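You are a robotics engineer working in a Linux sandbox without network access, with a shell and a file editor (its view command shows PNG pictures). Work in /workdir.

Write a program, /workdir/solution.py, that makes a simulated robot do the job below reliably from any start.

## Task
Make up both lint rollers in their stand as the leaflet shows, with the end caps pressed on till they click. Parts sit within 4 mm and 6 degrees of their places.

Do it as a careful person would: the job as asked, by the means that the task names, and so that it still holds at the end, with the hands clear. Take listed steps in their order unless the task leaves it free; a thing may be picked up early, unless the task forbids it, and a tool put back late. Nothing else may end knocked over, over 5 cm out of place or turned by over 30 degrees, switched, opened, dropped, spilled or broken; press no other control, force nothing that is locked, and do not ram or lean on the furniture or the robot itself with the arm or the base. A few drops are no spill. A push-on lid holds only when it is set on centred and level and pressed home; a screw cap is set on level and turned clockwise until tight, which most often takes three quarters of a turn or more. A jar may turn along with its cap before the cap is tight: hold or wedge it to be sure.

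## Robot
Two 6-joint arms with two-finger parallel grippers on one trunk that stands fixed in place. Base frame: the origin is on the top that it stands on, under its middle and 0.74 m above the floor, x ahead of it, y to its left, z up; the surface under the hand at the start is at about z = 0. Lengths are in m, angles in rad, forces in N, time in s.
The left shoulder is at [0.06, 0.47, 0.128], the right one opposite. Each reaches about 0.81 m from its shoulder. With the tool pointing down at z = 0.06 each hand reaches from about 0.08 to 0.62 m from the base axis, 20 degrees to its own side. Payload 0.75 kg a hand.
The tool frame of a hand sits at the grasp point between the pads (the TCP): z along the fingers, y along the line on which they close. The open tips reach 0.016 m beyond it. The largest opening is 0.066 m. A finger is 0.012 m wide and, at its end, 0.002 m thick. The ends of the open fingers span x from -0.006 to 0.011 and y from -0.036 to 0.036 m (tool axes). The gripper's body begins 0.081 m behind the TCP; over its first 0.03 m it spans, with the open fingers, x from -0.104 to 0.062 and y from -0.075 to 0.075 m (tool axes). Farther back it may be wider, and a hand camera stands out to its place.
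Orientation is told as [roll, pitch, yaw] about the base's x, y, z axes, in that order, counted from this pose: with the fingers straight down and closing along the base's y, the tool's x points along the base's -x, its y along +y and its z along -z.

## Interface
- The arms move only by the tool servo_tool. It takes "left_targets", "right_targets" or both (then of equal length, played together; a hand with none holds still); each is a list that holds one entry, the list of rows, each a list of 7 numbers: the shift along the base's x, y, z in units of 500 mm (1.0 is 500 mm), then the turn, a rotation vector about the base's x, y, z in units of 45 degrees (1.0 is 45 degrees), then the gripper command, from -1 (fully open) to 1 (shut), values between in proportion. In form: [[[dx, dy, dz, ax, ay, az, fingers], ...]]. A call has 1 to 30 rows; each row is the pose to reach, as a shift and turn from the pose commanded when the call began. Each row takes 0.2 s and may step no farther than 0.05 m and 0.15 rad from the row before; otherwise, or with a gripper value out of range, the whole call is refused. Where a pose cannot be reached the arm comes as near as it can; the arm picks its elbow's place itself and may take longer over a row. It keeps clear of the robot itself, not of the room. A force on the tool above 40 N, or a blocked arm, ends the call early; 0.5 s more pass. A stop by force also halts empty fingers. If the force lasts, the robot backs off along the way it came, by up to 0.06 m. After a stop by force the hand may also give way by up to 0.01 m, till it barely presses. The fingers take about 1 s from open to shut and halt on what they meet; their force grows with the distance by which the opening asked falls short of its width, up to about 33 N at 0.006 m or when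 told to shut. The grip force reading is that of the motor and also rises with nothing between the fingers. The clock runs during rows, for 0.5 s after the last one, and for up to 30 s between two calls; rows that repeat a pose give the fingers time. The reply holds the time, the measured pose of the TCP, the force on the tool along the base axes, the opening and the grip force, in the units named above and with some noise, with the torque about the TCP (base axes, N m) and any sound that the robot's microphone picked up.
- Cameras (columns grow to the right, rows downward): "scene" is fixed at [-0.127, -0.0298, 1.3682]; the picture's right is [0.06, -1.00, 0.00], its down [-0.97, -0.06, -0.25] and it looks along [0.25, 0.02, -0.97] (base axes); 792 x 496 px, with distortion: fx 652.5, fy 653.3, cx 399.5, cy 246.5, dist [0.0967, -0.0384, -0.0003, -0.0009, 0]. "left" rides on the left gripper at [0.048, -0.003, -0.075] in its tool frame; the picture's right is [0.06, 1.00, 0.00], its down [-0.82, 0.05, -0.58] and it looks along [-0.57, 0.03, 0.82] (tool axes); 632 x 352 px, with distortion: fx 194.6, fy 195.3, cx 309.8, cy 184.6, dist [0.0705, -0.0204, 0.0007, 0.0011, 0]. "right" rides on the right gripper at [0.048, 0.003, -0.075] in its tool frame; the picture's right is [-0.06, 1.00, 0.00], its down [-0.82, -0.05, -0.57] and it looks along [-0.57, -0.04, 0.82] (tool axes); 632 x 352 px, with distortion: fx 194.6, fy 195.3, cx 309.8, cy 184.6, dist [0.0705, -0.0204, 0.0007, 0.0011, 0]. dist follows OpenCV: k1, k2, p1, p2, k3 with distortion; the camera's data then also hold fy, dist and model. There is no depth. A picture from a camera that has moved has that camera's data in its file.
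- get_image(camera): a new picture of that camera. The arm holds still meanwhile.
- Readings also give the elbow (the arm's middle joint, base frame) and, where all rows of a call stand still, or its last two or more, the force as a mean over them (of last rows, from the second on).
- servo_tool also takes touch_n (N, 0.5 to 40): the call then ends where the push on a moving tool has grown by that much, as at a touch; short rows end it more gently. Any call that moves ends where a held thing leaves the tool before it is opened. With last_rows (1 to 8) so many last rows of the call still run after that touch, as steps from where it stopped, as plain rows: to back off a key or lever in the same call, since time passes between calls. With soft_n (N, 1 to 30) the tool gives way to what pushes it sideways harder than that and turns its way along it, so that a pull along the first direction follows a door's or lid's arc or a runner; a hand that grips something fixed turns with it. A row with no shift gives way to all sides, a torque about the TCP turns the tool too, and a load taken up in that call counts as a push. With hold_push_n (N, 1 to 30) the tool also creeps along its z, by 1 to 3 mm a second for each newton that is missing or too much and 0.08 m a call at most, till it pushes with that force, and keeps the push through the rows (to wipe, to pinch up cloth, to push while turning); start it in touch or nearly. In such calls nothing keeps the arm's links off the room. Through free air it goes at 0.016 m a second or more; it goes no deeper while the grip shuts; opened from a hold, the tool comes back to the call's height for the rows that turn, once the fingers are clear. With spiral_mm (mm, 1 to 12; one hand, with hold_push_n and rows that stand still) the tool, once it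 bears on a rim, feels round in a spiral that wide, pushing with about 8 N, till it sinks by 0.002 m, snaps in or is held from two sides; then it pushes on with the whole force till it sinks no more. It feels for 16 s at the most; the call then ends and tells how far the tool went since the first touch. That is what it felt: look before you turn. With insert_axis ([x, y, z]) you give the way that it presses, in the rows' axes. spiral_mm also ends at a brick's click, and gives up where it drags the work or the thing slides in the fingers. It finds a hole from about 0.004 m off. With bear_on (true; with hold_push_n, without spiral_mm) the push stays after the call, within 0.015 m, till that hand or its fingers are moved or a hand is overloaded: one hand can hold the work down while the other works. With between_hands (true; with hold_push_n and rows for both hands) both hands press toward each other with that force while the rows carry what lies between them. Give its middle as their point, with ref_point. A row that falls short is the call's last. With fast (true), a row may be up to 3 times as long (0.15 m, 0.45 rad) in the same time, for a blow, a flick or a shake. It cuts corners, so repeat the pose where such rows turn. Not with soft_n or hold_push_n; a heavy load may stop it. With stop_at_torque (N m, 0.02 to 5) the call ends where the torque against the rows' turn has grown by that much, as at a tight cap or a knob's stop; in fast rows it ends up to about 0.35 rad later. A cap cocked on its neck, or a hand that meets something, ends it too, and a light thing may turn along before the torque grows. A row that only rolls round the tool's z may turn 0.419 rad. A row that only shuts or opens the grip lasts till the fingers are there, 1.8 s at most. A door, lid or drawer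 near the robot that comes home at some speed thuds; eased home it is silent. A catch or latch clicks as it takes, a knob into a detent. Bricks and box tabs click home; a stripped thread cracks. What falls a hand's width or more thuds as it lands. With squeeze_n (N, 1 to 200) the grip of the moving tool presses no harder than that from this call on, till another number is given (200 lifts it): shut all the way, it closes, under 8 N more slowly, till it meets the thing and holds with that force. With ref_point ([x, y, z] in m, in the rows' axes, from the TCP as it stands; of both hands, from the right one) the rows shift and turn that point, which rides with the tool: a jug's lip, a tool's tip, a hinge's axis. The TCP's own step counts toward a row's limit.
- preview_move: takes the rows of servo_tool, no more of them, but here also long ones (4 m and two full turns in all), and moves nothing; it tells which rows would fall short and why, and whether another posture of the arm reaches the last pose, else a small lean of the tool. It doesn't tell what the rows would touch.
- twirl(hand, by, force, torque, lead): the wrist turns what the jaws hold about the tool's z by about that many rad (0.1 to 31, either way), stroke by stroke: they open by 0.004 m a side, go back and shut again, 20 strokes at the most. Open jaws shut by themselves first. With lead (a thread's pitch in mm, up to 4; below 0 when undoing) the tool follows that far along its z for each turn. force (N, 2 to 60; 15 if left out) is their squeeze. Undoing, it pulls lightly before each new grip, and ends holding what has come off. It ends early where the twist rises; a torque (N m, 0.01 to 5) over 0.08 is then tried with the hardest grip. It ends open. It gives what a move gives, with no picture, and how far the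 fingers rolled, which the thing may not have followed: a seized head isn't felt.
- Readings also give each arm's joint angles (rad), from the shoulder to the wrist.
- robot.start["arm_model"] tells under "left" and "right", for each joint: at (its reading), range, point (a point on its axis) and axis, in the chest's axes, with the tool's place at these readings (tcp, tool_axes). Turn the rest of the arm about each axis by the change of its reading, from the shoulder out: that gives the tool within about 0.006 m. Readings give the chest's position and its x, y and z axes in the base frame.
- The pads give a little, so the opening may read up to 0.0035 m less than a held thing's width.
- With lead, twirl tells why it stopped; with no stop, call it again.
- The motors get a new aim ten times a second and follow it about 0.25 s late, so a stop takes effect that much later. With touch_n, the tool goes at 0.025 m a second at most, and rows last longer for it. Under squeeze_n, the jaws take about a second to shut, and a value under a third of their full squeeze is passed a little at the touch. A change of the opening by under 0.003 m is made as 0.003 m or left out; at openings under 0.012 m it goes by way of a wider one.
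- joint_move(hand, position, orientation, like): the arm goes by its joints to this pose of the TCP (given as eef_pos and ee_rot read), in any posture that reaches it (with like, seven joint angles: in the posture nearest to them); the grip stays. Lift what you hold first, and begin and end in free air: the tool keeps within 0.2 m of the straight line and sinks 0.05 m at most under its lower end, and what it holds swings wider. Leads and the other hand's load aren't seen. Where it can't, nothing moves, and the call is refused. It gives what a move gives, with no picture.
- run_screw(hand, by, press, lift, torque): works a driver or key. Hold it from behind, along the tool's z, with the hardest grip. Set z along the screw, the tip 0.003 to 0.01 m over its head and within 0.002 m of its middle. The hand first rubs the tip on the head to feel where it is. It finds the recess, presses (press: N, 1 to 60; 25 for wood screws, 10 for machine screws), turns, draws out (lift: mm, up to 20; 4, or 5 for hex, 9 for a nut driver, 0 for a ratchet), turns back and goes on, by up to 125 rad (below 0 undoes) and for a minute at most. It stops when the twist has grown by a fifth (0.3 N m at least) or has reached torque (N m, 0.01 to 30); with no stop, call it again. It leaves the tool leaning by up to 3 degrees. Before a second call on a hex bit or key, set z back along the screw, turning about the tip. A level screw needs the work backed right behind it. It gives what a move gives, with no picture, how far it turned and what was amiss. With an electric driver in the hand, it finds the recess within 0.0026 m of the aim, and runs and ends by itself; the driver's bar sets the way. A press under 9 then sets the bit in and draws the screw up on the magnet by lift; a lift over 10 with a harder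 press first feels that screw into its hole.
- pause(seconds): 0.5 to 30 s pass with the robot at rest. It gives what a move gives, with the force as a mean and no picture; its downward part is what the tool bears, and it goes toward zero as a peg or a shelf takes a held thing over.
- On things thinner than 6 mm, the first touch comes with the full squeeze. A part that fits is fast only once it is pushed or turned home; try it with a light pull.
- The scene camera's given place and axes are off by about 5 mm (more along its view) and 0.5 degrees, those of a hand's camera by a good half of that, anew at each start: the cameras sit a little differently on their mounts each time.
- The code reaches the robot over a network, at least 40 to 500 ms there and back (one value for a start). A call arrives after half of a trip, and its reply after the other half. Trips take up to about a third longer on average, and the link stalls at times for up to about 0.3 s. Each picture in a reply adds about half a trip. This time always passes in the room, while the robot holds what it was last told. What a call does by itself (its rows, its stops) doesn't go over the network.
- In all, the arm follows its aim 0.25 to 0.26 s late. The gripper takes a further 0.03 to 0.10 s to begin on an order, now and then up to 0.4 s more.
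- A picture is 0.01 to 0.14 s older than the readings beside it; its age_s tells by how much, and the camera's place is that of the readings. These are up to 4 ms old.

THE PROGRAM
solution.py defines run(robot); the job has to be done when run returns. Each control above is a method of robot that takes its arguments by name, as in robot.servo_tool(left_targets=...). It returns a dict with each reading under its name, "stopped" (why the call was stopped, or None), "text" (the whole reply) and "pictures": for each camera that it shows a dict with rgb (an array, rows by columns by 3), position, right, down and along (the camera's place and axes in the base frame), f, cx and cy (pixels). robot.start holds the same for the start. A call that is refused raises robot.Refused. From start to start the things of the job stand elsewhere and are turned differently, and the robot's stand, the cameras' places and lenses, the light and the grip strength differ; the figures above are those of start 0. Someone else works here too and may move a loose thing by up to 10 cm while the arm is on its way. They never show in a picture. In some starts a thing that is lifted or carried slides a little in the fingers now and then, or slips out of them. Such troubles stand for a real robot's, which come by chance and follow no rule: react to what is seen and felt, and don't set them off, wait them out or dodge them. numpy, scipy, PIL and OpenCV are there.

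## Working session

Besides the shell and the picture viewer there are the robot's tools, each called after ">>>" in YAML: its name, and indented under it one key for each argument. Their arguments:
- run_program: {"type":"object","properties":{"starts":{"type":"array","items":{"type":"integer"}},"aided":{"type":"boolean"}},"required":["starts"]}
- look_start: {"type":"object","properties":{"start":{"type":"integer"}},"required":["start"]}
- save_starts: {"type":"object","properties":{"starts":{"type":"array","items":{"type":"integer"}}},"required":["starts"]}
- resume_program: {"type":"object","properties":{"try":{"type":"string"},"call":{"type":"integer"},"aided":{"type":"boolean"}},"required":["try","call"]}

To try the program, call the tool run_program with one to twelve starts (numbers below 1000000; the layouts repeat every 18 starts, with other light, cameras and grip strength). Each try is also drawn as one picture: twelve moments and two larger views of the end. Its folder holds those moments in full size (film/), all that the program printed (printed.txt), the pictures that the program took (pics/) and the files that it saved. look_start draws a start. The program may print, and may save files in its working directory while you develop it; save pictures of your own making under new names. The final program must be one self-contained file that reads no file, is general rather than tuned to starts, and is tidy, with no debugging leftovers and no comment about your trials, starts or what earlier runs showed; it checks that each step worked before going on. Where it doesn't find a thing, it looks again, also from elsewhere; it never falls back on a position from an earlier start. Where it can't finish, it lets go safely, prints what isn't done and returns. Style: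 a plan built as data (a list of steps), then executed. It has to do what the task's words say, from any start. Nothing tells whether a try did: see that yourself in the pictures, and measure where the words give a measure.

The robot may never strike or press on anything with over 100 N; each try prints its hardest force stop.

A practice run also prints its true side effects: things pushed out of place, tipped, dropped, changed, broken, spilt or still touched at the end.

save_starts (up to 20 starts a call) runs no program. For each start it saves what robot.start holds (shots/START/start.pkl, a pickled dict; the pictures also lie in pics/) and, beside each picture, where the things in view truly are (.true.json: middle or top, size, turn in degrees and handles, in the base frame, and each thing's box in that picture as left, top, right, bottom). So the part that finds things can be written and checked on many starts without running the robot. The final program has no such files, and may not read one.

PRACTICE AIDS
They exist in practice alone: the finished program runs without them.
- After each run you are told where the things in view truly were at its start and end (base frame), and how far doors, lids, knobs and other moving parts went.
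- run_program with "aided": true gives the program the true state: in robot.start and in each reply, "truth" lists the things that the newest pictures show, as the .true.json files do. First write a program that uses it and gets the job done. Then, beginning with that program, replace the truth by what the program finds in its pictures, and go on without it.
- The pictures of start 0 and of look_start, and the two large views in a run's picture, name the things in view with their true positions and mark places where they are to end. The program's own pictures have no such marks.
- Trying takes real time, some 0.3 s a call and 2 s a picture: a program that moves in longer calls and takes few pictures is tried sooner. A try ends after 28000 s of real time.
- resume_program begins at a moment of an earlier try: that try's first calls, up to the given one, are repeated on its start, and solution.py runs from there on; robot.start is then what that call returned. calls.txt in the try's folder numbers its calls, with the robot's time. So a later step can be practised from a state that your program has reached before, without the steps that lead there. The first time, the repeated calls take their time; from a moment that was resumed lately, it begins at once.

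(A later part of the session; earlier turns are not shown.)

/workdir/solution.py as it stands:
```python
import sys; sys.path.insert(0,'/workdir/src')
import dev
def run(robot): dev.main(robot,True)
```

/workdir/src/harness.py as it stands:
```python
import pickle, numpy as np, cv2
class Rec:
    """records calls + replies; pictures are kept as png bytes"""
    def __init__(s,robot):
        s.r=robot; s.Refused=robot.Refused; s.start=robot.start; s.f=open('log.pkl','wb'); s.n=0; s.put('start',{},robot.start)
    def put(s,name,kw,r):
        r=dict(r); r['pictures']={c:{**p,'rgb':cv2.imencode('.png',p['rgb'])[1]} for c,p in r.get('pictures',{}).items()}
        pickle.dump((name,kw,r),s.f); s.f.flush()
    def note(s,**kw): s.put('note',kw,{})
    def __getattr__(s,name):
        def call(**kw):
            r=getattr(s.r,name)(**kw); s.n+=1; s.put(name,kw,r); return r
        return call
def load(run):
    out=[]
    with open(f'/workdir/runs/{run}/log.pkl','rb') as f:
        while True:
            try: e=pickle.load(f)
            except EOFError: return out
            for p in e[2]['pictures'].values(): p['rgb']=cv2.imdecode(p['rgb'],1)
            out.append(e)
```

>>> run_program:
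  starts: [0,4,8,9,7,14]
  aided: true

```text
start 0: the program crashed; ended at 0 s after 0 calls; force stops 0; side effects: none; picture: runs/009_start0/film.png
truly, at the start (base frame, m): pink roller handle middle [0.262, -0.231, 0.03], turned -90.0 degrees; short sticky roll middle [0.17, -0.04, 0.04], turned 31.0 degrees; white roller handle middle [0.267, 0.169, 0.037], turned -90.0 degrees; blue spool middle [0.397, 0.306, 0.059], turned -71.0 degrees; long sticky roll middle [0.158, 0.263, 0.058], turned -158.0 degrees; clear roller cover middle [0.279, -0.32, 0.073], turned -107.0 degrees; pink end cap middle [0.166, 0.027, 0.016], turned -60.0 degrees; white end cap middle [0.215, 0.106, 0.016], turned -172.0 degrees; roller stand middle [0.265, -0.032, 0.031], turned -90.0 degrees; red felt board middle [0.265, -0.032, 0.019], turned -90.0 degrees; lint roller leaflet middle [0.522, -0.034, 0.133], turned -89.0 degrees
truly, at the end (base frame, m): pink roller handle middle [0.262, -0.231, 0.03], turned -90.0 degrees; short sticky roll middle [0.17, -0.04, 0.04], turned 31.0 degrees; white roller handle middle [0.267, 0.169, 0.037], turned -90.0 degrees; blue spool middle [0.397, 0.306, 0.059], turned -71.0 degrees; long sticky roll middle [0.158, 0.263, 0.058], turned -158.0 degrees; clear roller cover middle [0.279, -0.32, 0.073], turned -107.0 degrees; pink end cap middle [0.166, 0.027, 0.016], turned -60.0 degrees; white end cap middle [0.215, 0.106, 0.016], turned -172.0 degrees; roller stand middle [0.265, -0.032, 0.031], turned -90.0 degrees; red felt board middle [0.265, -0.032, 0.019], turned -90.0 degrees; lint roller leaflet middle [0.522, -0.034, 0.133], turned -89.0 degrees
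Traceback (most recent call last):
  File "solution.py", line 3, in run
    def run(robot): dev.main(robot,True)
                    ~~~~~~~~^^^^^^^^^^^^
  File "/workdir/src/dev.py", line 51, in main
    if aided: core.Worker.survey=true_survey
              ^^^^^^^^^^^
AttributeError: module 'core' has no attribute 'Worker'

start 4: the program crashed; ended at 0 s after 0 calls; force stops 0; side effects: none; picture: runs/009_start4/film.png
truly, at the start (base frame, m): pink roller handle middle [0.362, -0.131, 0.03], turned -90.0 degrees; short sticky roll middle [0.28, 0.106, 0.04], turned -70.0 degrees; white roller handle middle [0.367, 0.269, 0.037], turned -90.0 degrees; blue spool middle [0.352, 0.393, 0.059], turned -144.0 degrees; long sticky roll middle [0.45, 0.373, 0.058], turned 137.0 degrees; clear roller cover middle [0.131, -0.176, 0.025], turned -86.0 degrees; pink end cap middle [0.427, -0.253, 0.016], turned -171.0 degrees; white end cap middle [0.201, 0.305, 0.008], turned -40.0 degrees; roller stand middle [0.365, 0.068, 0.031], turned -90.0 degrees; red felt board middle [0.365, 0.068, 0.019], turned -90.0 degrees; lint roller leaflet middle [0.627, 0.111, 0.133], turned -91.0 degrees; pink t-shirt middle [0.434, -0.456, 0.041], its own corners (two of the hem, then the upper outer ends) [[0.515, -0.46, 0.006], [0.429, -0.479, 0.006], [0.413, -0.374, 0.015], [0.492, -0.515, 0.01]], the middle of its top edge [0.339, -0.403, 0.006], 16% lying open; small washing tub middle [0.44, -0.452, 0.045], turned 90.0 degrees
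truly, at the end (base frame, m): pink roller handle middle [0.362, -0.131, 0.03], turned -90.0 degrees; short sticky roll middle [0.28, 0.106, 0.04], turned -70.0 degrees; white roller handle middle [0.367, 0.269, 0.037], turned -90.0 degrees; blue spool middle [0.352, 0.393, 0.059], turned -144.0 degrees; long sticky roll middle [0.45, 0.373, 0.058], turned 137.0 degrees; clear roller cover middle [0.131, -0.176, 0.025], turned -86.0 degrees; pink end cap middle [0.427, -0.253, 0.016], turned -171.0 degrees; white end cap middle [0.201, 0.305, 0.008], turned -40.0 degrees; roller stand middle [0.365, 0.068, 0.031], turned -90.0 degrees; red felt board middle [0.365, 0.068, 0.019], turned -90.0 degrees; lint roller leaflet middle [0.627, 0.111, 0.133], turned -91.0 degrees; pink t-shirt middle [0.434, -0.456, 0.041], its own corners (two of the hem, then the upper outer ends) [[0.515, -0.46, 0.006], [0.429, -0.479, 0.006], [0.413, -0.374, 0.015], [0.492, -0.515, 0.01]], the middle of its top edge [0.339, -0.403, 0.006], 16% lying open; small washing tub middle [0.44, -0.452, 0.045], turned 90.0 degrees
Traceback (most recent call last):
  File "solution.py", line 3, in run
    def run(robot): dev.main(robot,True)
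                    ~~~~~~~~^^^^^^^^^^^^
  File "/workdir/src/dev.py", line 51, in main
    if aided: core.Worker.survey=true_survey
              ^^^^^^^^^^^
AttributeError: module 'core' has no attribute 'Worker'

start 8: the program crashed; ended at 0 s after 0 calls; force stops 0; side effects: none; picture: runs/009_start8/film.png
truly, at the start (base frame, m): pink roller handle middle [0.313, -0.231, 0.03], turned -90.0 degrees; short sticky roll middle [0.221, -0.112, 0.04], turned 155.0 degrees; white roller handle middle [0.317, 0.169, 0.037], turned -90.0 degrees; blue spool middle [0.228, -0.02, 0.059], turned 97.0 degrees; long sticky roll middle [0.208, 0.061, 0.058], turned 49.0 degrees; clear roller cover middle [0.286, -0.309, 0.073], turned 160.0 degrees; pink end cap middle [0.466, -0.322, 0.013], turned -165.0 degrees; white end cap middle [0.172, -0.043, 0.015], turned -97.0 degrees; roller stand middle [0.315, -0.032, 0.031], turned -90.0 degrees; red felt board middle [0.315, -0.032, 0.019], turned -90.0 degrees; lint roller leaflet middle [0.585, -0.032, 0.133], turned -90.0 degrees; pink t-shirt middle [0.384, -0.556, 0.041], its own corners (two of the hem, then the upper outer ends) [[0.465, -0.56, 0.006], [0.379, -0.579, 0.006], [0.364, -0.474, 0.015], [0.442, -0.615, 0.01]], the middle of its top edge [0.289, -0.503, 0.006], 16% lying open; small washing tub middle [0.39, -0.552, 0.045], turned 90.0 degrees
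truly, at the end (base frame, m): pink roller handle middle [0.313, -0.231, 0.03], turned -90.0 degrees; short sticky roll middle [0.221, -0.112, 0.04], turned 155.0 degrees; white roller handle middle [0.317, 0.169, 0.037], turned -90.0 degrees; blue spool middle [0.228, -0.02, 0.059], turned 97.0 degrees; long sticky roll middle [0.208, 0.061, 0.058], turned 49.0 degrees; clear roller cover middle [0.286, -0.309, 0.073], turned 160.0 degrees; pink end cap middle [0.466, -0.322, 0.013], turned -165.0 degrees; white end cap middle [0.172, -0.043, 0.015], turned -97.0 degrees; roller stand middle [0.315, -0.032, 0.031], turned -90.0 degrees; red felt board middle [0.315, -0.032, 0.019], turned -90.0 degrees; lint roller leaflet middle [0.585, -0.032, 0.133], turned -90.0 degrees; pink t-shirt middle [0.384, -0.556, 0.041], its own corners (two of the hem, then the upper outer ends) [[0.465, -0.56, 0.006], [0.379, -0.579, 0.006], [0.364, -0.474, 0.015], [0.442, -0.615, 0.01]], the middle of its top edge [0.289, -0.503, 0.006], 16% lying open; small washing tub middle [0.39, -0.552, 0.045], turned 90.0 degrees
Traceback (most recent call last):
  File "solution.py", line 3, in run
    def run(robot): dev.main(robot,True)
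                    ~~~~~~~~^^^^^^^^^^^^
  File "/workdir/src/dev.py", line 51, in main
    if aided: core.Worker.survey=true_survey
              ^^^^^^^^^^^
AttributeError: module 'core' has no attribute 'Worker'

start 9: the program crashed; ended at 0 s after 0 calls; force stops 0; side effects: none; picture: runs/009_start9/film.png
truly, at the start (base frame, m): pink roller handle middle [0.362, -0.181, 0.03], turned -90.0 degrees; short sticky roll middle [0.2, -0.147, 0.032], turned -164.0 degrees; white roller handle middle [0.367, 0.219, 0.037], turned -90.0 degrees; blue spool middle [0.246, 0.11, 0.059], turned 7.0 degrees; long sticky roll middle [0.144, 0.195, 0.019], turned 91.0 degrees; clear roller cover middle [0.43, -0.307, 0.073], turned 14.0 degrees; pink end cap middle [0.208, 0.012, 0.008], turned -99.0 degrees; white end cap middle [0.219, 0.296, 0.014], turned 9.0 degrees; roller stand middle [0.365, 0.018, 0.031], turned -90.0 degrees; red felt board middle [0.365, 0.018, 0.019], turned -90.0 degrees; lint roller leaflet middle [0.631, 0.034, 0.133], turned -90.0 degrees
truly, at the end (base frame, m): pink roller handle middle [0.362, -0.181, 0.03], turned -90.0 degrees; short sticky roll middle [0.2, -0.147, 0.032], turned -164.0 degrees; white roller handle middle [0.367, 0.219, 0.037], turned -90.0 degrees; blue spool middle [0.246, 0.11, 0.059], turned 7.0 degrees; long sticky roll middle [0.144, 0.195, 0.019], turned 91.0 degrees; clear roller cover middle [0.43, -0.307, 0.073], turned 14.0 degrees; pink end cap middle [0.208, 0.012, 0.008], turned -99.0 degrees; white end cap middle [0.219, 0.296, 0.014], turned 9.0 degrees; roller stand middle [0.365, 0.018, 0.031], turned -90.0 degrees; red felt board middle [0.365, 0.018, 0.019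], turned -90.0 degrees; lint roller leaflet middle [0.631, 0.034, 0.133], turned -90.0 degrees
Traceback (most recent call last):
  File "solution.py", line 3, in run
    def run(robot): dev.main(robot,True)
                    ~~~~~~~~^^^^^^^^^^^^
  File "/workdir/src/dev.py", line 51, in main
    if aided: core.Worker.survey=true_survey
              ^^^^^^^^^^^
AttributeError: module 'core' has no attribute 'Worker'

start 7: the program crashed; ended at 0 s after 0 calls; force stops 0; side effects: none; picture: runs/009_start7/film.png
truly, at the start (base frame, m): pink roller handle middle [0.362, -0.131, 0.03], turned -90.0 degrees; short sticky roll middle [0.562, -0.267, 0.016], turned 91.0 degrees; white roller handle middle [0.367, 0.269, 0.037], turned -90.0 degrees; blue spool middle [0.504, 0.41, 0.059], turned 33.0 degrees; long sticky roll middle [0.378, 0.369, 0.058], turned -34.0 degrees; clear roller cover middle [0.314, -0.211, 0.073], turned -52.0 degrees; pink end cap middle [0.203, 0.129, 0.008], turned 114.0 degrees; white end cap middle [0.213, 0.308, 0.013], turned -6.0 degrees; roller stand middle [0.365, 0.068, 0.031], turned -90.0 degrees; red felt board middle [0.365, 0.068, 0.019], turned -90.0 degrees; lint roller leaflet middle [0.622, 0.09, 0.133], turned -89.0 degrees
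truly, at the end (base frame, m): pink roller handle middle [0.362, -0.131, 0.03], turned -90.0 degrees; short sticky roll middle [0.562, -0.267, 0.016], turned 91.0 degrees; white roller handle middle [0.367, 0.269, 0.037], turned -90.0 degrees; blue spool middle [0.504, 0.41, 0.059], turned 33.0 degrees; long sticky roll middle [0.378, 0.369, 0.058], turned -34.0 degrees; clear roller cover middle [0.314, -0.211, 0.073], turned -52.0 degrees; pink end cap middle [0.203, 0.129, 0.008], turned 114.0 degrees; white end cap middle [0.213, 0.308, 0.013], turned -6.0 degrees; roller stand middle [0.365, 0.068, 0.031], turned -90.0 degrees; red felt board middle [0.365, 0.068, 0.019], turned -90.0 degrees; lint roller leaflet middle [0.622, 0.09, 0.133], turned -89.0 degrees
Traceback (most recent call last):
  File "solution.py", line 3, in run
    def run(robot): dev.main(robot,True)
                    ~~~~~~~~^^^^^^^^^^^^
  File "/workdir/src/dev.py", line 51, in main
    if aided: core.Worker.survey=true_survey
              ^^^^^^^^^^^
AttributeError: module 'core' has no attribute 'Worker'

start 14: the program crashed; ended at 0 s after 0 calls; force stops 0; side effects: none; picture: runs/009_start14/film.png
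truly, at the start (base frame, m): pink roller handle middle [0.212, -0.181, 0.03], turned -90.0 degrees; short sticky roll middle [0.222, -0.254, 0.04], turned -11.0 degrees; white roller handle middle [0.217, 0.219, 0.037], turned -90.0 degrees; blue spool middle [0.291, 0.309, 0.059], turned -43.0 degrees; long sticky roll middle [0.312, 0.456, 0.02], turned -179.0 degrees; clear roller cover middle [0.1, -0.021, 0.073], turned 11.0 degrees; pink end cap middle [0.34, -0.32, 0.016], turned -179.0 degrees; white end cap middle [0.099, 0.068, 0.016], turned 93.0 degrees; pink t-shirt middle [0.284, -0.506, 0.041], its own corners (two of the hem, then the upper outer ends) [[0.365, -0.51, 0.006], [0.279, -0.529, 0.006], [0.263, -0.424, 0.015], [0.342, -0.565, 0.01]], the middle of its top edge [0.189, -0.453, 0.006], 16% lying open; small washing tub middle [0.29, -0.502, 0.045], turned 90.0 degrees; roller stand middle [0.215, 0.018, 0.031], turned -90.0 degrees; lint roller leaflet middle [0.482, -0.04, 0.133], turned -89.0 degrees; red felt board middle [0.215, 0.018, 0.019], turned -90.0 degrees
truly, at the end (base frame, m): pink roller handle middle [0.212, -0.181, 0.03], turned -90.0 degrees; short sticky roll middle [0.222, -0.254, 0.04], turned -11.0 degrees; white roller handle middle [0.217, 0.219, 0.037], turned -90.0 degrees; blue spool middle [0.291, 0.309, 0.059], turned -43.0 degrees; long sticky roll middle [0.312, 0.456, 0.02], turned -179.0 degrees; clear roller cover middle [0.1, -0.021, 0.073], turned 11.0 degrees; pink end cap middle [0.34, -0.32, 0.016], turned -179.0 degrees; white end cap middle [0.099, 0.068, 0.016], turned 93.0 degrees; pink t-shirt middle [0.284, -0.506, 0.041], its own corners (two of the hem, then the upper outer ends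) [[0.365, -0.51, 0.006], [0.279, -0.529, 0.006], [0.263, -0.424, 0.015], [0.342, -0.565, 0.01]], the middle of its top edge [0.189, -0.453, 0.006], 16% lying open; small washing tub middle [0.29, -0.502, 0.045], turned 90.0 degrees; roller stand middle [0.215, 0.018, 0.031], turned -90.0 degrees; lint roller leaflet middle [0.482, -0.04, 0.133], turned -89.0 degrees; red felt board middle [0.215, 0.018, 0.019], turned -90.0 degrees
Traceback (most recent call last):
  File "solution.py", line 3, in run
    def run(robot): dev.main(robot,True)
                    ~~~~~~~~^^^^^^^^^^^^
  File "/workdir/src/dev.py", line 51, in main
    if aided: core.Worker.survey=true_survey
              ^^^^^^^^^^^
AttributeError: module 'core' has no attribute 'Worker'
```

```bash
cd /workdir; for d in runs/009_*; do echo $d; grep "TROUBLE\|CAUGHT\|cpu\|heard" $d/out.txt | cut -c1-200; done
```

```text
runs/009_start0
runs/009_start14
runs/009_start4
runs/009_start7
runs/009_start8
runs/009_start9
```

```bash
cd /workdir && wc -l parts/*.py src/*.py && cat build.py && cat src/dev.py
```

```text
   140 parts/10_geometry.py
   197 parts/20_shapes.py
   280 parts/30_fit.py
    74 parts/40_kinematics.py
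   226 parts/50_arm.py
   175 parts/60_planning.py
    66 parts/75_bench.py
   181 parts/80_work.py
  1357 src/core.py
    70 src/dev.py
    21 src/harness.py
    55 src/kin.py
    41 src/shapefit.py
    29 src/simple.py
    25 src/viz.py
  2937 total
import glob,sys
def text(dev=True):
    t='\n\n'.join(open(f).read() for f in sorted(glob.glob('/workdir/parts/*.py')))
    return t+'\n\ndef note(*a): pass\ndef snap(*a,**k): pass\n' if dev else ''.join(l for l in t.splitlines(True) if not l.rstrip().endswith('# dev'))
if __name__=='__main__':
    open('/workdir/src/core.py','w').write(text())
    if 'final' in sys.argv: open('/workdir/solution.py','w').write(text(False))
"""dev only: room from the truth"""
import core
from shapefit import *
def true_room(entries):
    th={t.name:t for t in map(true_thing,[e for e in entries if 'size' in e]) if t}
    c=flat(th['board'].T[:3,3]); fx=[]
    lf=[e for e in entries if 'leaflet' in e['name']]
    lf=flat(lf[0]['centre']) if lf else c+[.26,0,0]
    fx.append(Thing('leaflet',shifted(spun(1,29.3*DEG),lf-X*.095),shape=Box([0,-.215,0],[.1,.215,.308])))
    fx.append(Thing('tub',pose(p=c+[.075,-.52,0]),shape=Box([-.12,-.09,0],[.12,.09,.135])))
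    fx.append(Thing('wall',pose(p=c),shape=Box([-2,.625,-1],[2,2,2]))); fx.append(Thing('wall',pose(p=c),shape=Box([.39,-2,-1],[2,2,2])))
    fx.append(Thing('ceiling',pose(p=c),shape=Box([.05,-2,.62],[2,2,2])))
    ground=[Thing('table',pose(),shape=Box([-2,-2,-1],[2,2,0])),th['board']]
    for n in ('pink handle','white handle'):
        for z in (.016,th[n].shape.height-.022): fx.append(Thing('rest',pose(p=flat(th[n].at(z))),shape=Box([-.007,-.022,0],[.007,.022,.037])))
    return th,fx,ground
import os, traceback, time, viz
from harness import Rec
np.set_printoptions(precision=1,suppress=True,linewidth=250,sign=' ',legacy='1.25')
class Log(Rec):
    truth={}
    def put(s,name,kw,r):
        Rec.put(s,name,kw,r)
        for e in r.get('truth') or []: s.truth[e['name']]=e
        if name in('servo_tool','joint_move'):
            h=kw.get('hand') or ('left' if 'left_targets' in kw else 'right')
            extra=[l for l in r['text'].splitlines() if not l.startswith(('left','right','chest','clock'))]
            if name=='servo_tool' or extra or r['stopped']: core.note('   ',name[:5],h,r['clock'],'F',r[h+'_ft_force'],'open',r[h+'_opening'],r[h+'_finger_force'],r['stopped'] or '',extra or '')
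def instrument(robot):
    robot=Log(robot); out=open('out.txt','w'); os.makedirs('snaps',exist_ok=True)
    def note(*a): print(robot.n,*[round(float(x),4 if abs(x)<.1 else 2) if isinstance(x,(float,np.floating)) else x for x in a],file=out,flush=True)
    def snap(tag,views,things,others):
        ims=[viz.overlay(v,things,others,s=2,C=core) for v in views]
        im=np.hstack([i[::-1,::-1][:704,330:934] for i in ims if i.shape[0]==704] or ims[:1]).copy()
        cv2.putText(im,f'{robot.n} {tag}',(4,20),0,.7,(255,255,0),2); cv2.imwrite(f'snaps/{robot.n:03d}_{tag.replace(" ","_")}.jpg',im[...,::-1])
        for t in things:
            for e in robot.truth.values():
                k=true_thing(e) if 'size' in e else None
                if k and k.name==t.name: note('      vs truth',t.name,(t.middle-e['centre'])*1e3,'true tilt',e['tilt'],e['foot_top_z'])
    core.note,core.snap=note,snap
    return robot
def true_survey(w):
    th,fx,_=true_room(list(w.robot.truth.values())); w.fixtures=[f for f in fx if f.name!='ceiling']; w.board=th.pop('board'); w.stand=th.pop('stand'); w.parts=th
    for a in w.arms: w.park(a,UNSEEN)
    w.robot.get_image(camera='scene')
    for a in w.arms: w.look(a)
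    w.tour()
    th,fx,_=true_room(list(w.robot.truth.values())); w.parts={n:th[n] for n in PARTS}
def main(robot,aided=False):
    robot=instrument(robot); t=time.process_time()
    if aided: core.Worker.survey=true_survey
    try: core.run(robot)
    except Trouble as e:
        print('TROUBLE',e); core.note('TROUBLE',e)
        for c in ('scene','left','right'): robot.get_image(camera=c)
    except Exception: print(traceback.format_exc()[-700:])
    core.note('cpu',time.process_time()-t)
class Replay:
    class Refused(Exception): pass
    def __init__(s,run,upto=1e9):
        import harness
        s.L=[e for e in harness.load(run) if e[0]!='note']; s.start=s.L[0][2]; s.i=0; s.upto=upto
    def __getattr__(s,name):
        def call(**kw):
            s.i+=1
            if s.i>=min(len(s.L),s.upto): raise SystemExit
            n,k,r=s.L[s.i]
            if n!=name: print('diverged at',s.i,n,name); raise SystemExit
            return r
        return call
```

```bash
cd /workdir && cat parts/10_geometry.py parts/20_shapes.py
```

```text
from collections import namedtuple
from itertools import product

import cv2
import numpy as np
from scipy import ndimage
from scipy.sparse.csgraph import dijkstra
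from scipy.spatial.distance import cdist
from scipy.spatial.transform import Rotation

# ---------------------------------------------------------------------------------------------
# Rigid geometry
# ---------------------------------------------------------------------------------------------

X, Y, Z = np.eye(3)
MM = 0.001
DEG = np.pi / 180
random = np.random.default_rng(0)


class Trouble(Exception):
    """A step did not go as it should."""


def length(v):
    return np.linalg.norm(v, axis=-1)


def unit(v):
    return np.asarray(v, float) / np.maximum(length(v), 1e-12)[..., None]


def flat(v):
    """The level part of a vector."""
    return np.asarray(v) * [1.0, 1.0, 0.0]


def rot(turn):
    return Rotation.from_rotvec(turn).as_matrix()


def turn_of(R):
    return Rotation.from_matrix(R).as_rotvec()


def swing(a, b):
    """The shortest turn that takes direction a to direction b."""
    axis = np.cross(a, b) + 1e-11 * np.cross(a, [0.6, 0.8, 0.0])
    return unit(axis) * np.arctan2(length(axis), (a * b).sum(-1))[..., None]


def pose(R=np.eye(3), p=np.zeros(3)):
    T = np.zeros(np.broadcast_shapes(np.shape(R)[:-2], np.shape(p)[:-1]) + (4, 4))
    T[..., :3, :3], T[..., :3, 3], T[..., 3, 3] = R, p, 1
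    return T


def spun(axis, angle):
    """Poses turned about the x, y or z axis (0, 1 or 2)."""
    T = np.tile(np.eye(4), np.shape(angle) + (1, 1))
    i, j = (axis + 1) % 3, (axis + 2) % 3
    T[..., i, i] = T[..., j, j] = np.cos(angle)
    T[..., j, i], T[..., i, j] = np.sin(angle), -np.sin(angle)
    return T


def inv(T):
    return np.linalg.inv(T)


def apply(T, points):
    return np.asarray(points) @ T[:3, :3].T + T[:3, 3]


def apply_each(poses, points):
    return points @ poses[..., :3, :3].swapaxes(-1, -2) + poses[..., None, :3, 3]


def shifted(T, shift):
    return pose(T[..., :3, :3], T[..., :3, 3] + shift)


def turned(T, turn, pivot):
    R = rot(turn)
    return pose(R, pivot - R @ pivot) @ T


def difference(A, B):
    """The shift and the turn that take pose B to pose A."""
    turn = turn_of(A[..., :3, :3] @ B[..., :3, :3].swapaxes(-1, -2))
    return np.concatenate([A[..., :3, 3] - B[..., :3, 3], turn], -1)


def between(A, B, count):
    """Poses on the straight way from A to B, without A."""
    move = np.linspace(0, 1, count + 1)[1:, None] * difference(B, A)
    return pose(rot(move[:, 3:]) @ A[:3, :3], A[:3, 3] + move[:, :3])


def axis_pose(foot, axis):
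    """A frame at foot whose z runs along axis."""
    return pose(rot(swing(Z, unit(axis))), foot)


def into_span(enter, leave, start, step, low, high):
    """Narrows the stretch of each ray start + t * step to where it lies between low and high."""
    step = np.where(np.abs(step) < 1e-12, 1e-12, step)
    a, b = (low - start) / step, (high - start) / step
    return np.maximum(enter, np.minimum(a, b)), np.minimum(leave, np.maximum(a, b))


def behind_box(eye, points, low, high):
    enter, leave = 0.0, 1.0
    for k in range(3):
        enter, leave = into_span(enter, leave, eye[k], points[:, k] - eye[k], low[k], high[k])
    return leave > enter


def behind_cylinders(eye, points, cylinders):
    """Which points are hidden from eye by any of the cylinders (z0, z1, radius) round the z axis."""
    z0, z1, radius = np.asarray(cylinders).T[:, :, None]
    ray = points - eye
    a = np.maximum(ray[:, 0] ** 2 + ray[:, 1] ** 2, 1e-14)
    middle = -(ray[:, :2] @ eye[:2]) / a
    half = np.sqrt(np.maximum(middle ** 2 - (eye[:2] @ eye[:2] - radius ** 2) / a, 0))
    enter, leave = into_span(np.maximum(middle - half, 0), np.minimum(middle + half, 1), eye[2], ray[:, 2], z0, z1)
    return (leave > enter).any(0)


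def behind_balls(eye, points, centres, radii):
    ray = points - eye
    reach = length(ray)[:, None]
    along = (ray / reach) @ (centres - eye).T
    nearest = np.clip(along, 0, reach)
    return (((centres - eye) ** 2).sum(1) - 2 * nearest * along + nearest ** 2 < radii ** 2).any(1)


def outside(*beyond):
    """Signed distance from a solid, given how far points lie beyond it along each of its axes."""
    return np.sqrt(sum(np.maximum(b, 0) ** 2 for b in beyond)) + np.minimum(np.maximum.reduce(beyond), 0)
# ---------------------------------------------------------------------------------------------
# Shapes: the edges that each thing shows to a camera, and what it hides
# ---------------------------------------------------------------------------------------------

# What tells the two sides of an edge apart; it is greater on the inner side.
ANY, PALE, BRIGHT, DARK, RED, NOT_RED, BLUE, WOOD = range(8)


def edge_rows(points, along, outward, cue):
    """Edge samples as rows of: point, direction of the edge, direction away from the thing, cue."""
    rows = np.empty((len(points), 10))
    rows[:, 0:3], rows[:, 3:6], rows[:, 6:9], rows[:, 9] = points, along, outward, cue
    return rows


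def line_edge(a, b, outward, cue, spacing):
    a, b = np.asarray(a, float), np.asarray(b, float)
    count = max(2, int(length(b - a) / spacing))
    return edge_rows(a + (b - a) * ((np.arange(count) + 0.5) / count)[:, None], unit(b - a), outward, cue)


def spokes(count):
    angle = (np.arange(count) + 0.5) * 2 * np.pi / count
    return np.column_stack([np.cos(angle), np.sin(angle), 0 * angle])


def round_about(radial):
    return radial[:, [1, 0, 2]] * [-1, 1, 0]


def rectangle_edges(half_x, half_y, z, cue, spacing):
    corners = [(half_x, half_y, z), (-half_x, half_y, z), (-half_x, -half_y, z), (half_x, -half_y, z)]
    return [line_edge(corners[k], corners[(k + 1) % 4], out, cue, spacing) for k, out in enumerate((Y, -X, -Y, X))]


class Lathe:
    """A round part: its outline as (height, radius) in mm, the corners that show as rims, the rings that
    show on its ends and the cylinders (from, to, radius) that enclose it."""

    def __init__(self, outline, rims, cue, rings=(), hull=None, clear=False):
        self.outline = np.array(outline, float) * MM
        self.rims, self.cue, self.rings, self.clear = rims, cue, rings, clear
        self.height, self.radius = self.outline.max(0)
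        self.hull = np.array(hull) * MM if hull else [(0.0, self.height, self.radius)]
        self.bands = [(a, b) for a, b in zip(self.outline, self.outline[1:]) if b[0] - a[0] > 1.4 * MM]
        self.cores = [(a[0] + 0.1 * MM, b[0] - 0.1 * MM, min(a[1], b[1]) - 0.3 * MM) for a, b in self.bands]

    def radius_at(self, z):
        return np.interp(z, *self.outline.T)

    def edges(self, eye, focal):
        rows = [self.flank(eye, focal, a, b) for a, b in self.bands]
        rows += [self.rim(eye, focal, k) for k in self.rims]
        for z, facing in ((0, eye[2] < 0), (self.height, eye[2] > self.height)):
            if facing and abs(unit(eye - Z * z)[2]) > 0.3:
                for radius, cue in self.rings:
                    radial = spokes(self.samples(eye, focal, z, 2 * np.pi * radius * MM))
                    rows.append(edge_rows(radial * radius * MM + Z * z, round_about(radial), radial, cue))
        return np.vstack(rows)

    @staticmethod
    def samples(eye, focal, z, extent, least=10):
        return int(np.clip(extent * focal / length(eye - Z * z) / 3, least, 70))

    def flank(self, eye, focal, a, b):
        """Where the line of sight grazes the band between outline corners a and b."""
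        middle = (a[0] + b[0]) / 2
        count = self.samples(eye, focal, middle, (b[0] - a[0]) * length(unit(eye - Z * middle)[:2]), 1)
        z, radius = np.tile(a + (b - a) * ((np.arange(count) + 0.5) / count)[:, None], (2, 1)).T
        slope = (b[1] - a[1]) / (b[0] - a[0])
        graze = (radius + slope * (eye[2] - z)) / max(length(eye[:2]), 1e-9)
        angle = np.arctan2(eye[1], eye[0]) + np.repeat([1, -1], count) * np.arccos(np.clip(graze, -1, 1))
        radial = np.column_stack([np.cos(angle), np.sin(angle), 0 * angle])
        points = radial * radius[:, None] + Z * z[:, None]
        return edge_rows(points, unit(radial * slope + Z), radial, self.cue)[np.abs(graze) < 0.95]

    def rim(self, eye, focal, k):
        """Outline corner k all round; it has the part's cue where it is seen against the background."""
        closed = np.vstack([[0, 0], self.outline, [self.height, 0]])
        z, radius = closed[k + 1]
        radial = spokes(self.samples(eye, focal, z, 2 * np.pi * radius))
        points = radial * radius + Z * z
        normals = [unit(radial * dz - Z * dr) for dz, dr in np.diff(closed[k:k + 3], axis=0)]
        below, above = (((eye - points) * normal).sum(1) > 0 for normal in normals)
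        cue = np.where(below != above, self.cue, ANY)
        rows = edge_rows(points, round_about(radial), unit(normals[0] + normals[1]), cue)
        return rows if self.clear else rows[below | above]

    def hides(self, eye, points):
        return np.zeros(len(points), bool) if self.clear else behind_cylinders(eye, points, self.cores)

    def distance(self, points):
        radial, z = np.hypot(points[..., 0], points[..., 1]), points[..., 2]
        return np.minimum.reduce([outside(radial - radius, np.maximum(z0 - z, z - z1)) for z0, z1, radius in self.hull])

    def balls(self):
        """Balls (x, y, z, radius) that fill the part."""
        rows = []
        for z0, z1, radius in self.hull:
            size = min(radius, max((z1 - z0) / 2, 4 * MM), 12 * MM)
            ring = spokes(6 if radius > size else 1) * (radius - size)
            for z in np.linspace(z0 + size, z1 - size, int(np.ceil((z1 - z0) / size / 2))):
                rows += [[x, y, z, size] for x, y, _ in ring]
        return np.array(rows)


class Box:
    """A solid between two corners, with any edges of it that are looked for."""

    def __init__(self, low, high, rows=()):
        self.low, self.high, self.rows = np.array(low, float), np.array(high, float), rows

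    def edges(self, eye, focal):
        return np.vstack(self.rows)

    def hides(self, eye, points):
        return behind_box(eye, points, self.low + 0.4 * MM, self.high - 0.4 * MM)

    def distance(self, points):
        return outside(*(np.maximum(self.low[k] - points[..., k], points[..., k] - self.high[k]) for k in range(3)))


class Balls:
    def __init__(self, centres, radii):
        self.centres, self.radii = centres.reshape(-1, 3), np.resize(radii, centres.size // 3)

    def distance(self, points):
        return (cdist(points.reshape(-1, 3), self.centres) - self.radii).min(1).reshape(points.shape[:-1])


class Board(Box):
    """The felt board with its wooden frame."""
    half, height = np.array([0.140, 0.350]), 0.008

    def __init__(self):
        felt = np.vstack(rectangle_edges(*self.half - 0.0055, self.height, WOOD, 0.008))
        felt[:, 6:9] *= -1
        super().__init__([*-self.half, -0.02], [*self.half, self.height], [felt])


class Stand(Box):
    """The block with its two holes (sideways place, radius), each named as it is labelled."""
    half, height, depth = np.array([0.042, 0.085]), 0.046, 0.038
    holes = {"HOME": (0.043, 0.0110), "TRAVEL": (-0.045, 0.0090)}

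    def __init__(self):
        rows = rectangle_edges(*self.half, self.height, ANY, 0.004)
        for y, radius in self.holes.values():
            radial = spokes(32)
            rows.append(edge_rows(radial * radius + [0, y, self.height], round_about(radial), radial, DARK))
        for corner in self.half * [(1, 1), (1, -1), (-1, 1), (-1, -1)]:
            rows.append(line_edge([*corner, 0.012], [*corner, self.height], unit([*np.sign(corner), 0]), ANY, 0.005))
        super().__init__([*-self.half, 0], [*self.half, self.height], rows)

    def edges(self, eye, focal):
        rows = np.vstack(self.rows)
        beyond = rows[:, :3] + unit(rows[:, :3] - eye) * 0.01
        rows[(rows[:, 9] == ANY) & ~self.hides(eye, beyond), 9] = NOT_RED
        return rows


class Fingers:
    """The fingers as their hand's camera sees them: x, y beyond half the opening and z in mm, in tool axes."""
    lines = [((4.8, -0.2, 15.6), (-3.9, 0.2, 14.9), (0, -1, 1), 0.8),
             ((-2.4, 0.2, 12.6), (-24.0, 6.2, -47.2), (-0.3, -1, 0), 2.0),
             ((8.0, 1.6, 17.4), (15.5, 17.3, -19.7), (1, 0, 1), 1.5),
             ((23.7, 10.7, -43.1), (26.0, 22.2, -44.8), (1, 0, 1), 1.0)]
    corners = [(5, 0, 16), (8, 1.6, 18), (-4, 0, 15), (-24, 6, -47), (-24, 9, -75), (-24, 120, -75), (15, 90, -40)]

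    def __init__(self, opening):
        self.opening = opening

    def place(self, points, side):
        return (np.array(points) * MM + Y * self.opening / 2) * [1, side, 1]

    def edges(self, eye, focal):
        return np.vstack([line_edge(*self.place([a, b], side), np.multiply(outward, [1, side, 1]), DARK, spacing * MM)
                          for side in (1, -1) for a, b, outward, spacing in self.lines])

    def hides(self, eye, points):
        return np.zeros(len(points), bool)


PARTS = {
    "pink handle": Lathe([(0, 7), (1, 7.9), (42, 7.9), (56, 9.4), (63, 9.4), (73, 8), (77, 8), (77, 17.5), (80, 17.5),
                          (80, 10.8), (144, 10.8), (146, 8.7), (146, 3.9), (153.8, 3.9), (155, 2.7)],
                         rims=(1, 7, 8, 10, 14), cue=RED, hull=[(0, 77, 9.4), (77, 80, 17.5), (80, 155, 11)]),
    "white handle": Lathe([(0, 9), (1, 10), (49, 10), (70, 12.1), (82, 12.1), (102, 9.9), (107, 13), (107, 26),
                           (109.5, 26), (109.5, 21.5), (113, 21.5), (113, 3.9), (222.8, 3.9), (224, 2.7)],
                          rims=(1, 7, 8, 10, 13), cue=PALE, hull=[(0, 107, 12), (107, 114, 26), (114, 224, 4)]),
    "short roll": Lathe([(0, 16.1), (64, 16.1)], rims=(0, 1), cue=PALE, rings=[(12.6, DARK)]),
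    "long roll": Lathe([(0, 19.5), (100, 19.5)], rims=(0, 1), cue=PALE, rings=[(16.8, DARK)]),
    "spool": Lathe([(0, 13.5), (1.3, 14.9), (100.7, 14.9), (102, 13.5)], rims=(1, 2), cue=BLUE, rings=[(4.5, DARK)]),
    "pink cap": Lathe([(0, 16.4), (14.4, 16.4), (16, 14.8)], rims=(0, 1, 2), cue=RED),
    "white cap": Lathe([(0, 19.4), (14.4, 19.4), (16, 17.8)], rims=(0, 1, 2), cue=PALE),
    "cover": Lathe([(0, 25), (130, 25)], rims=(0, 1), cue=ANY, clear=True),
}
```

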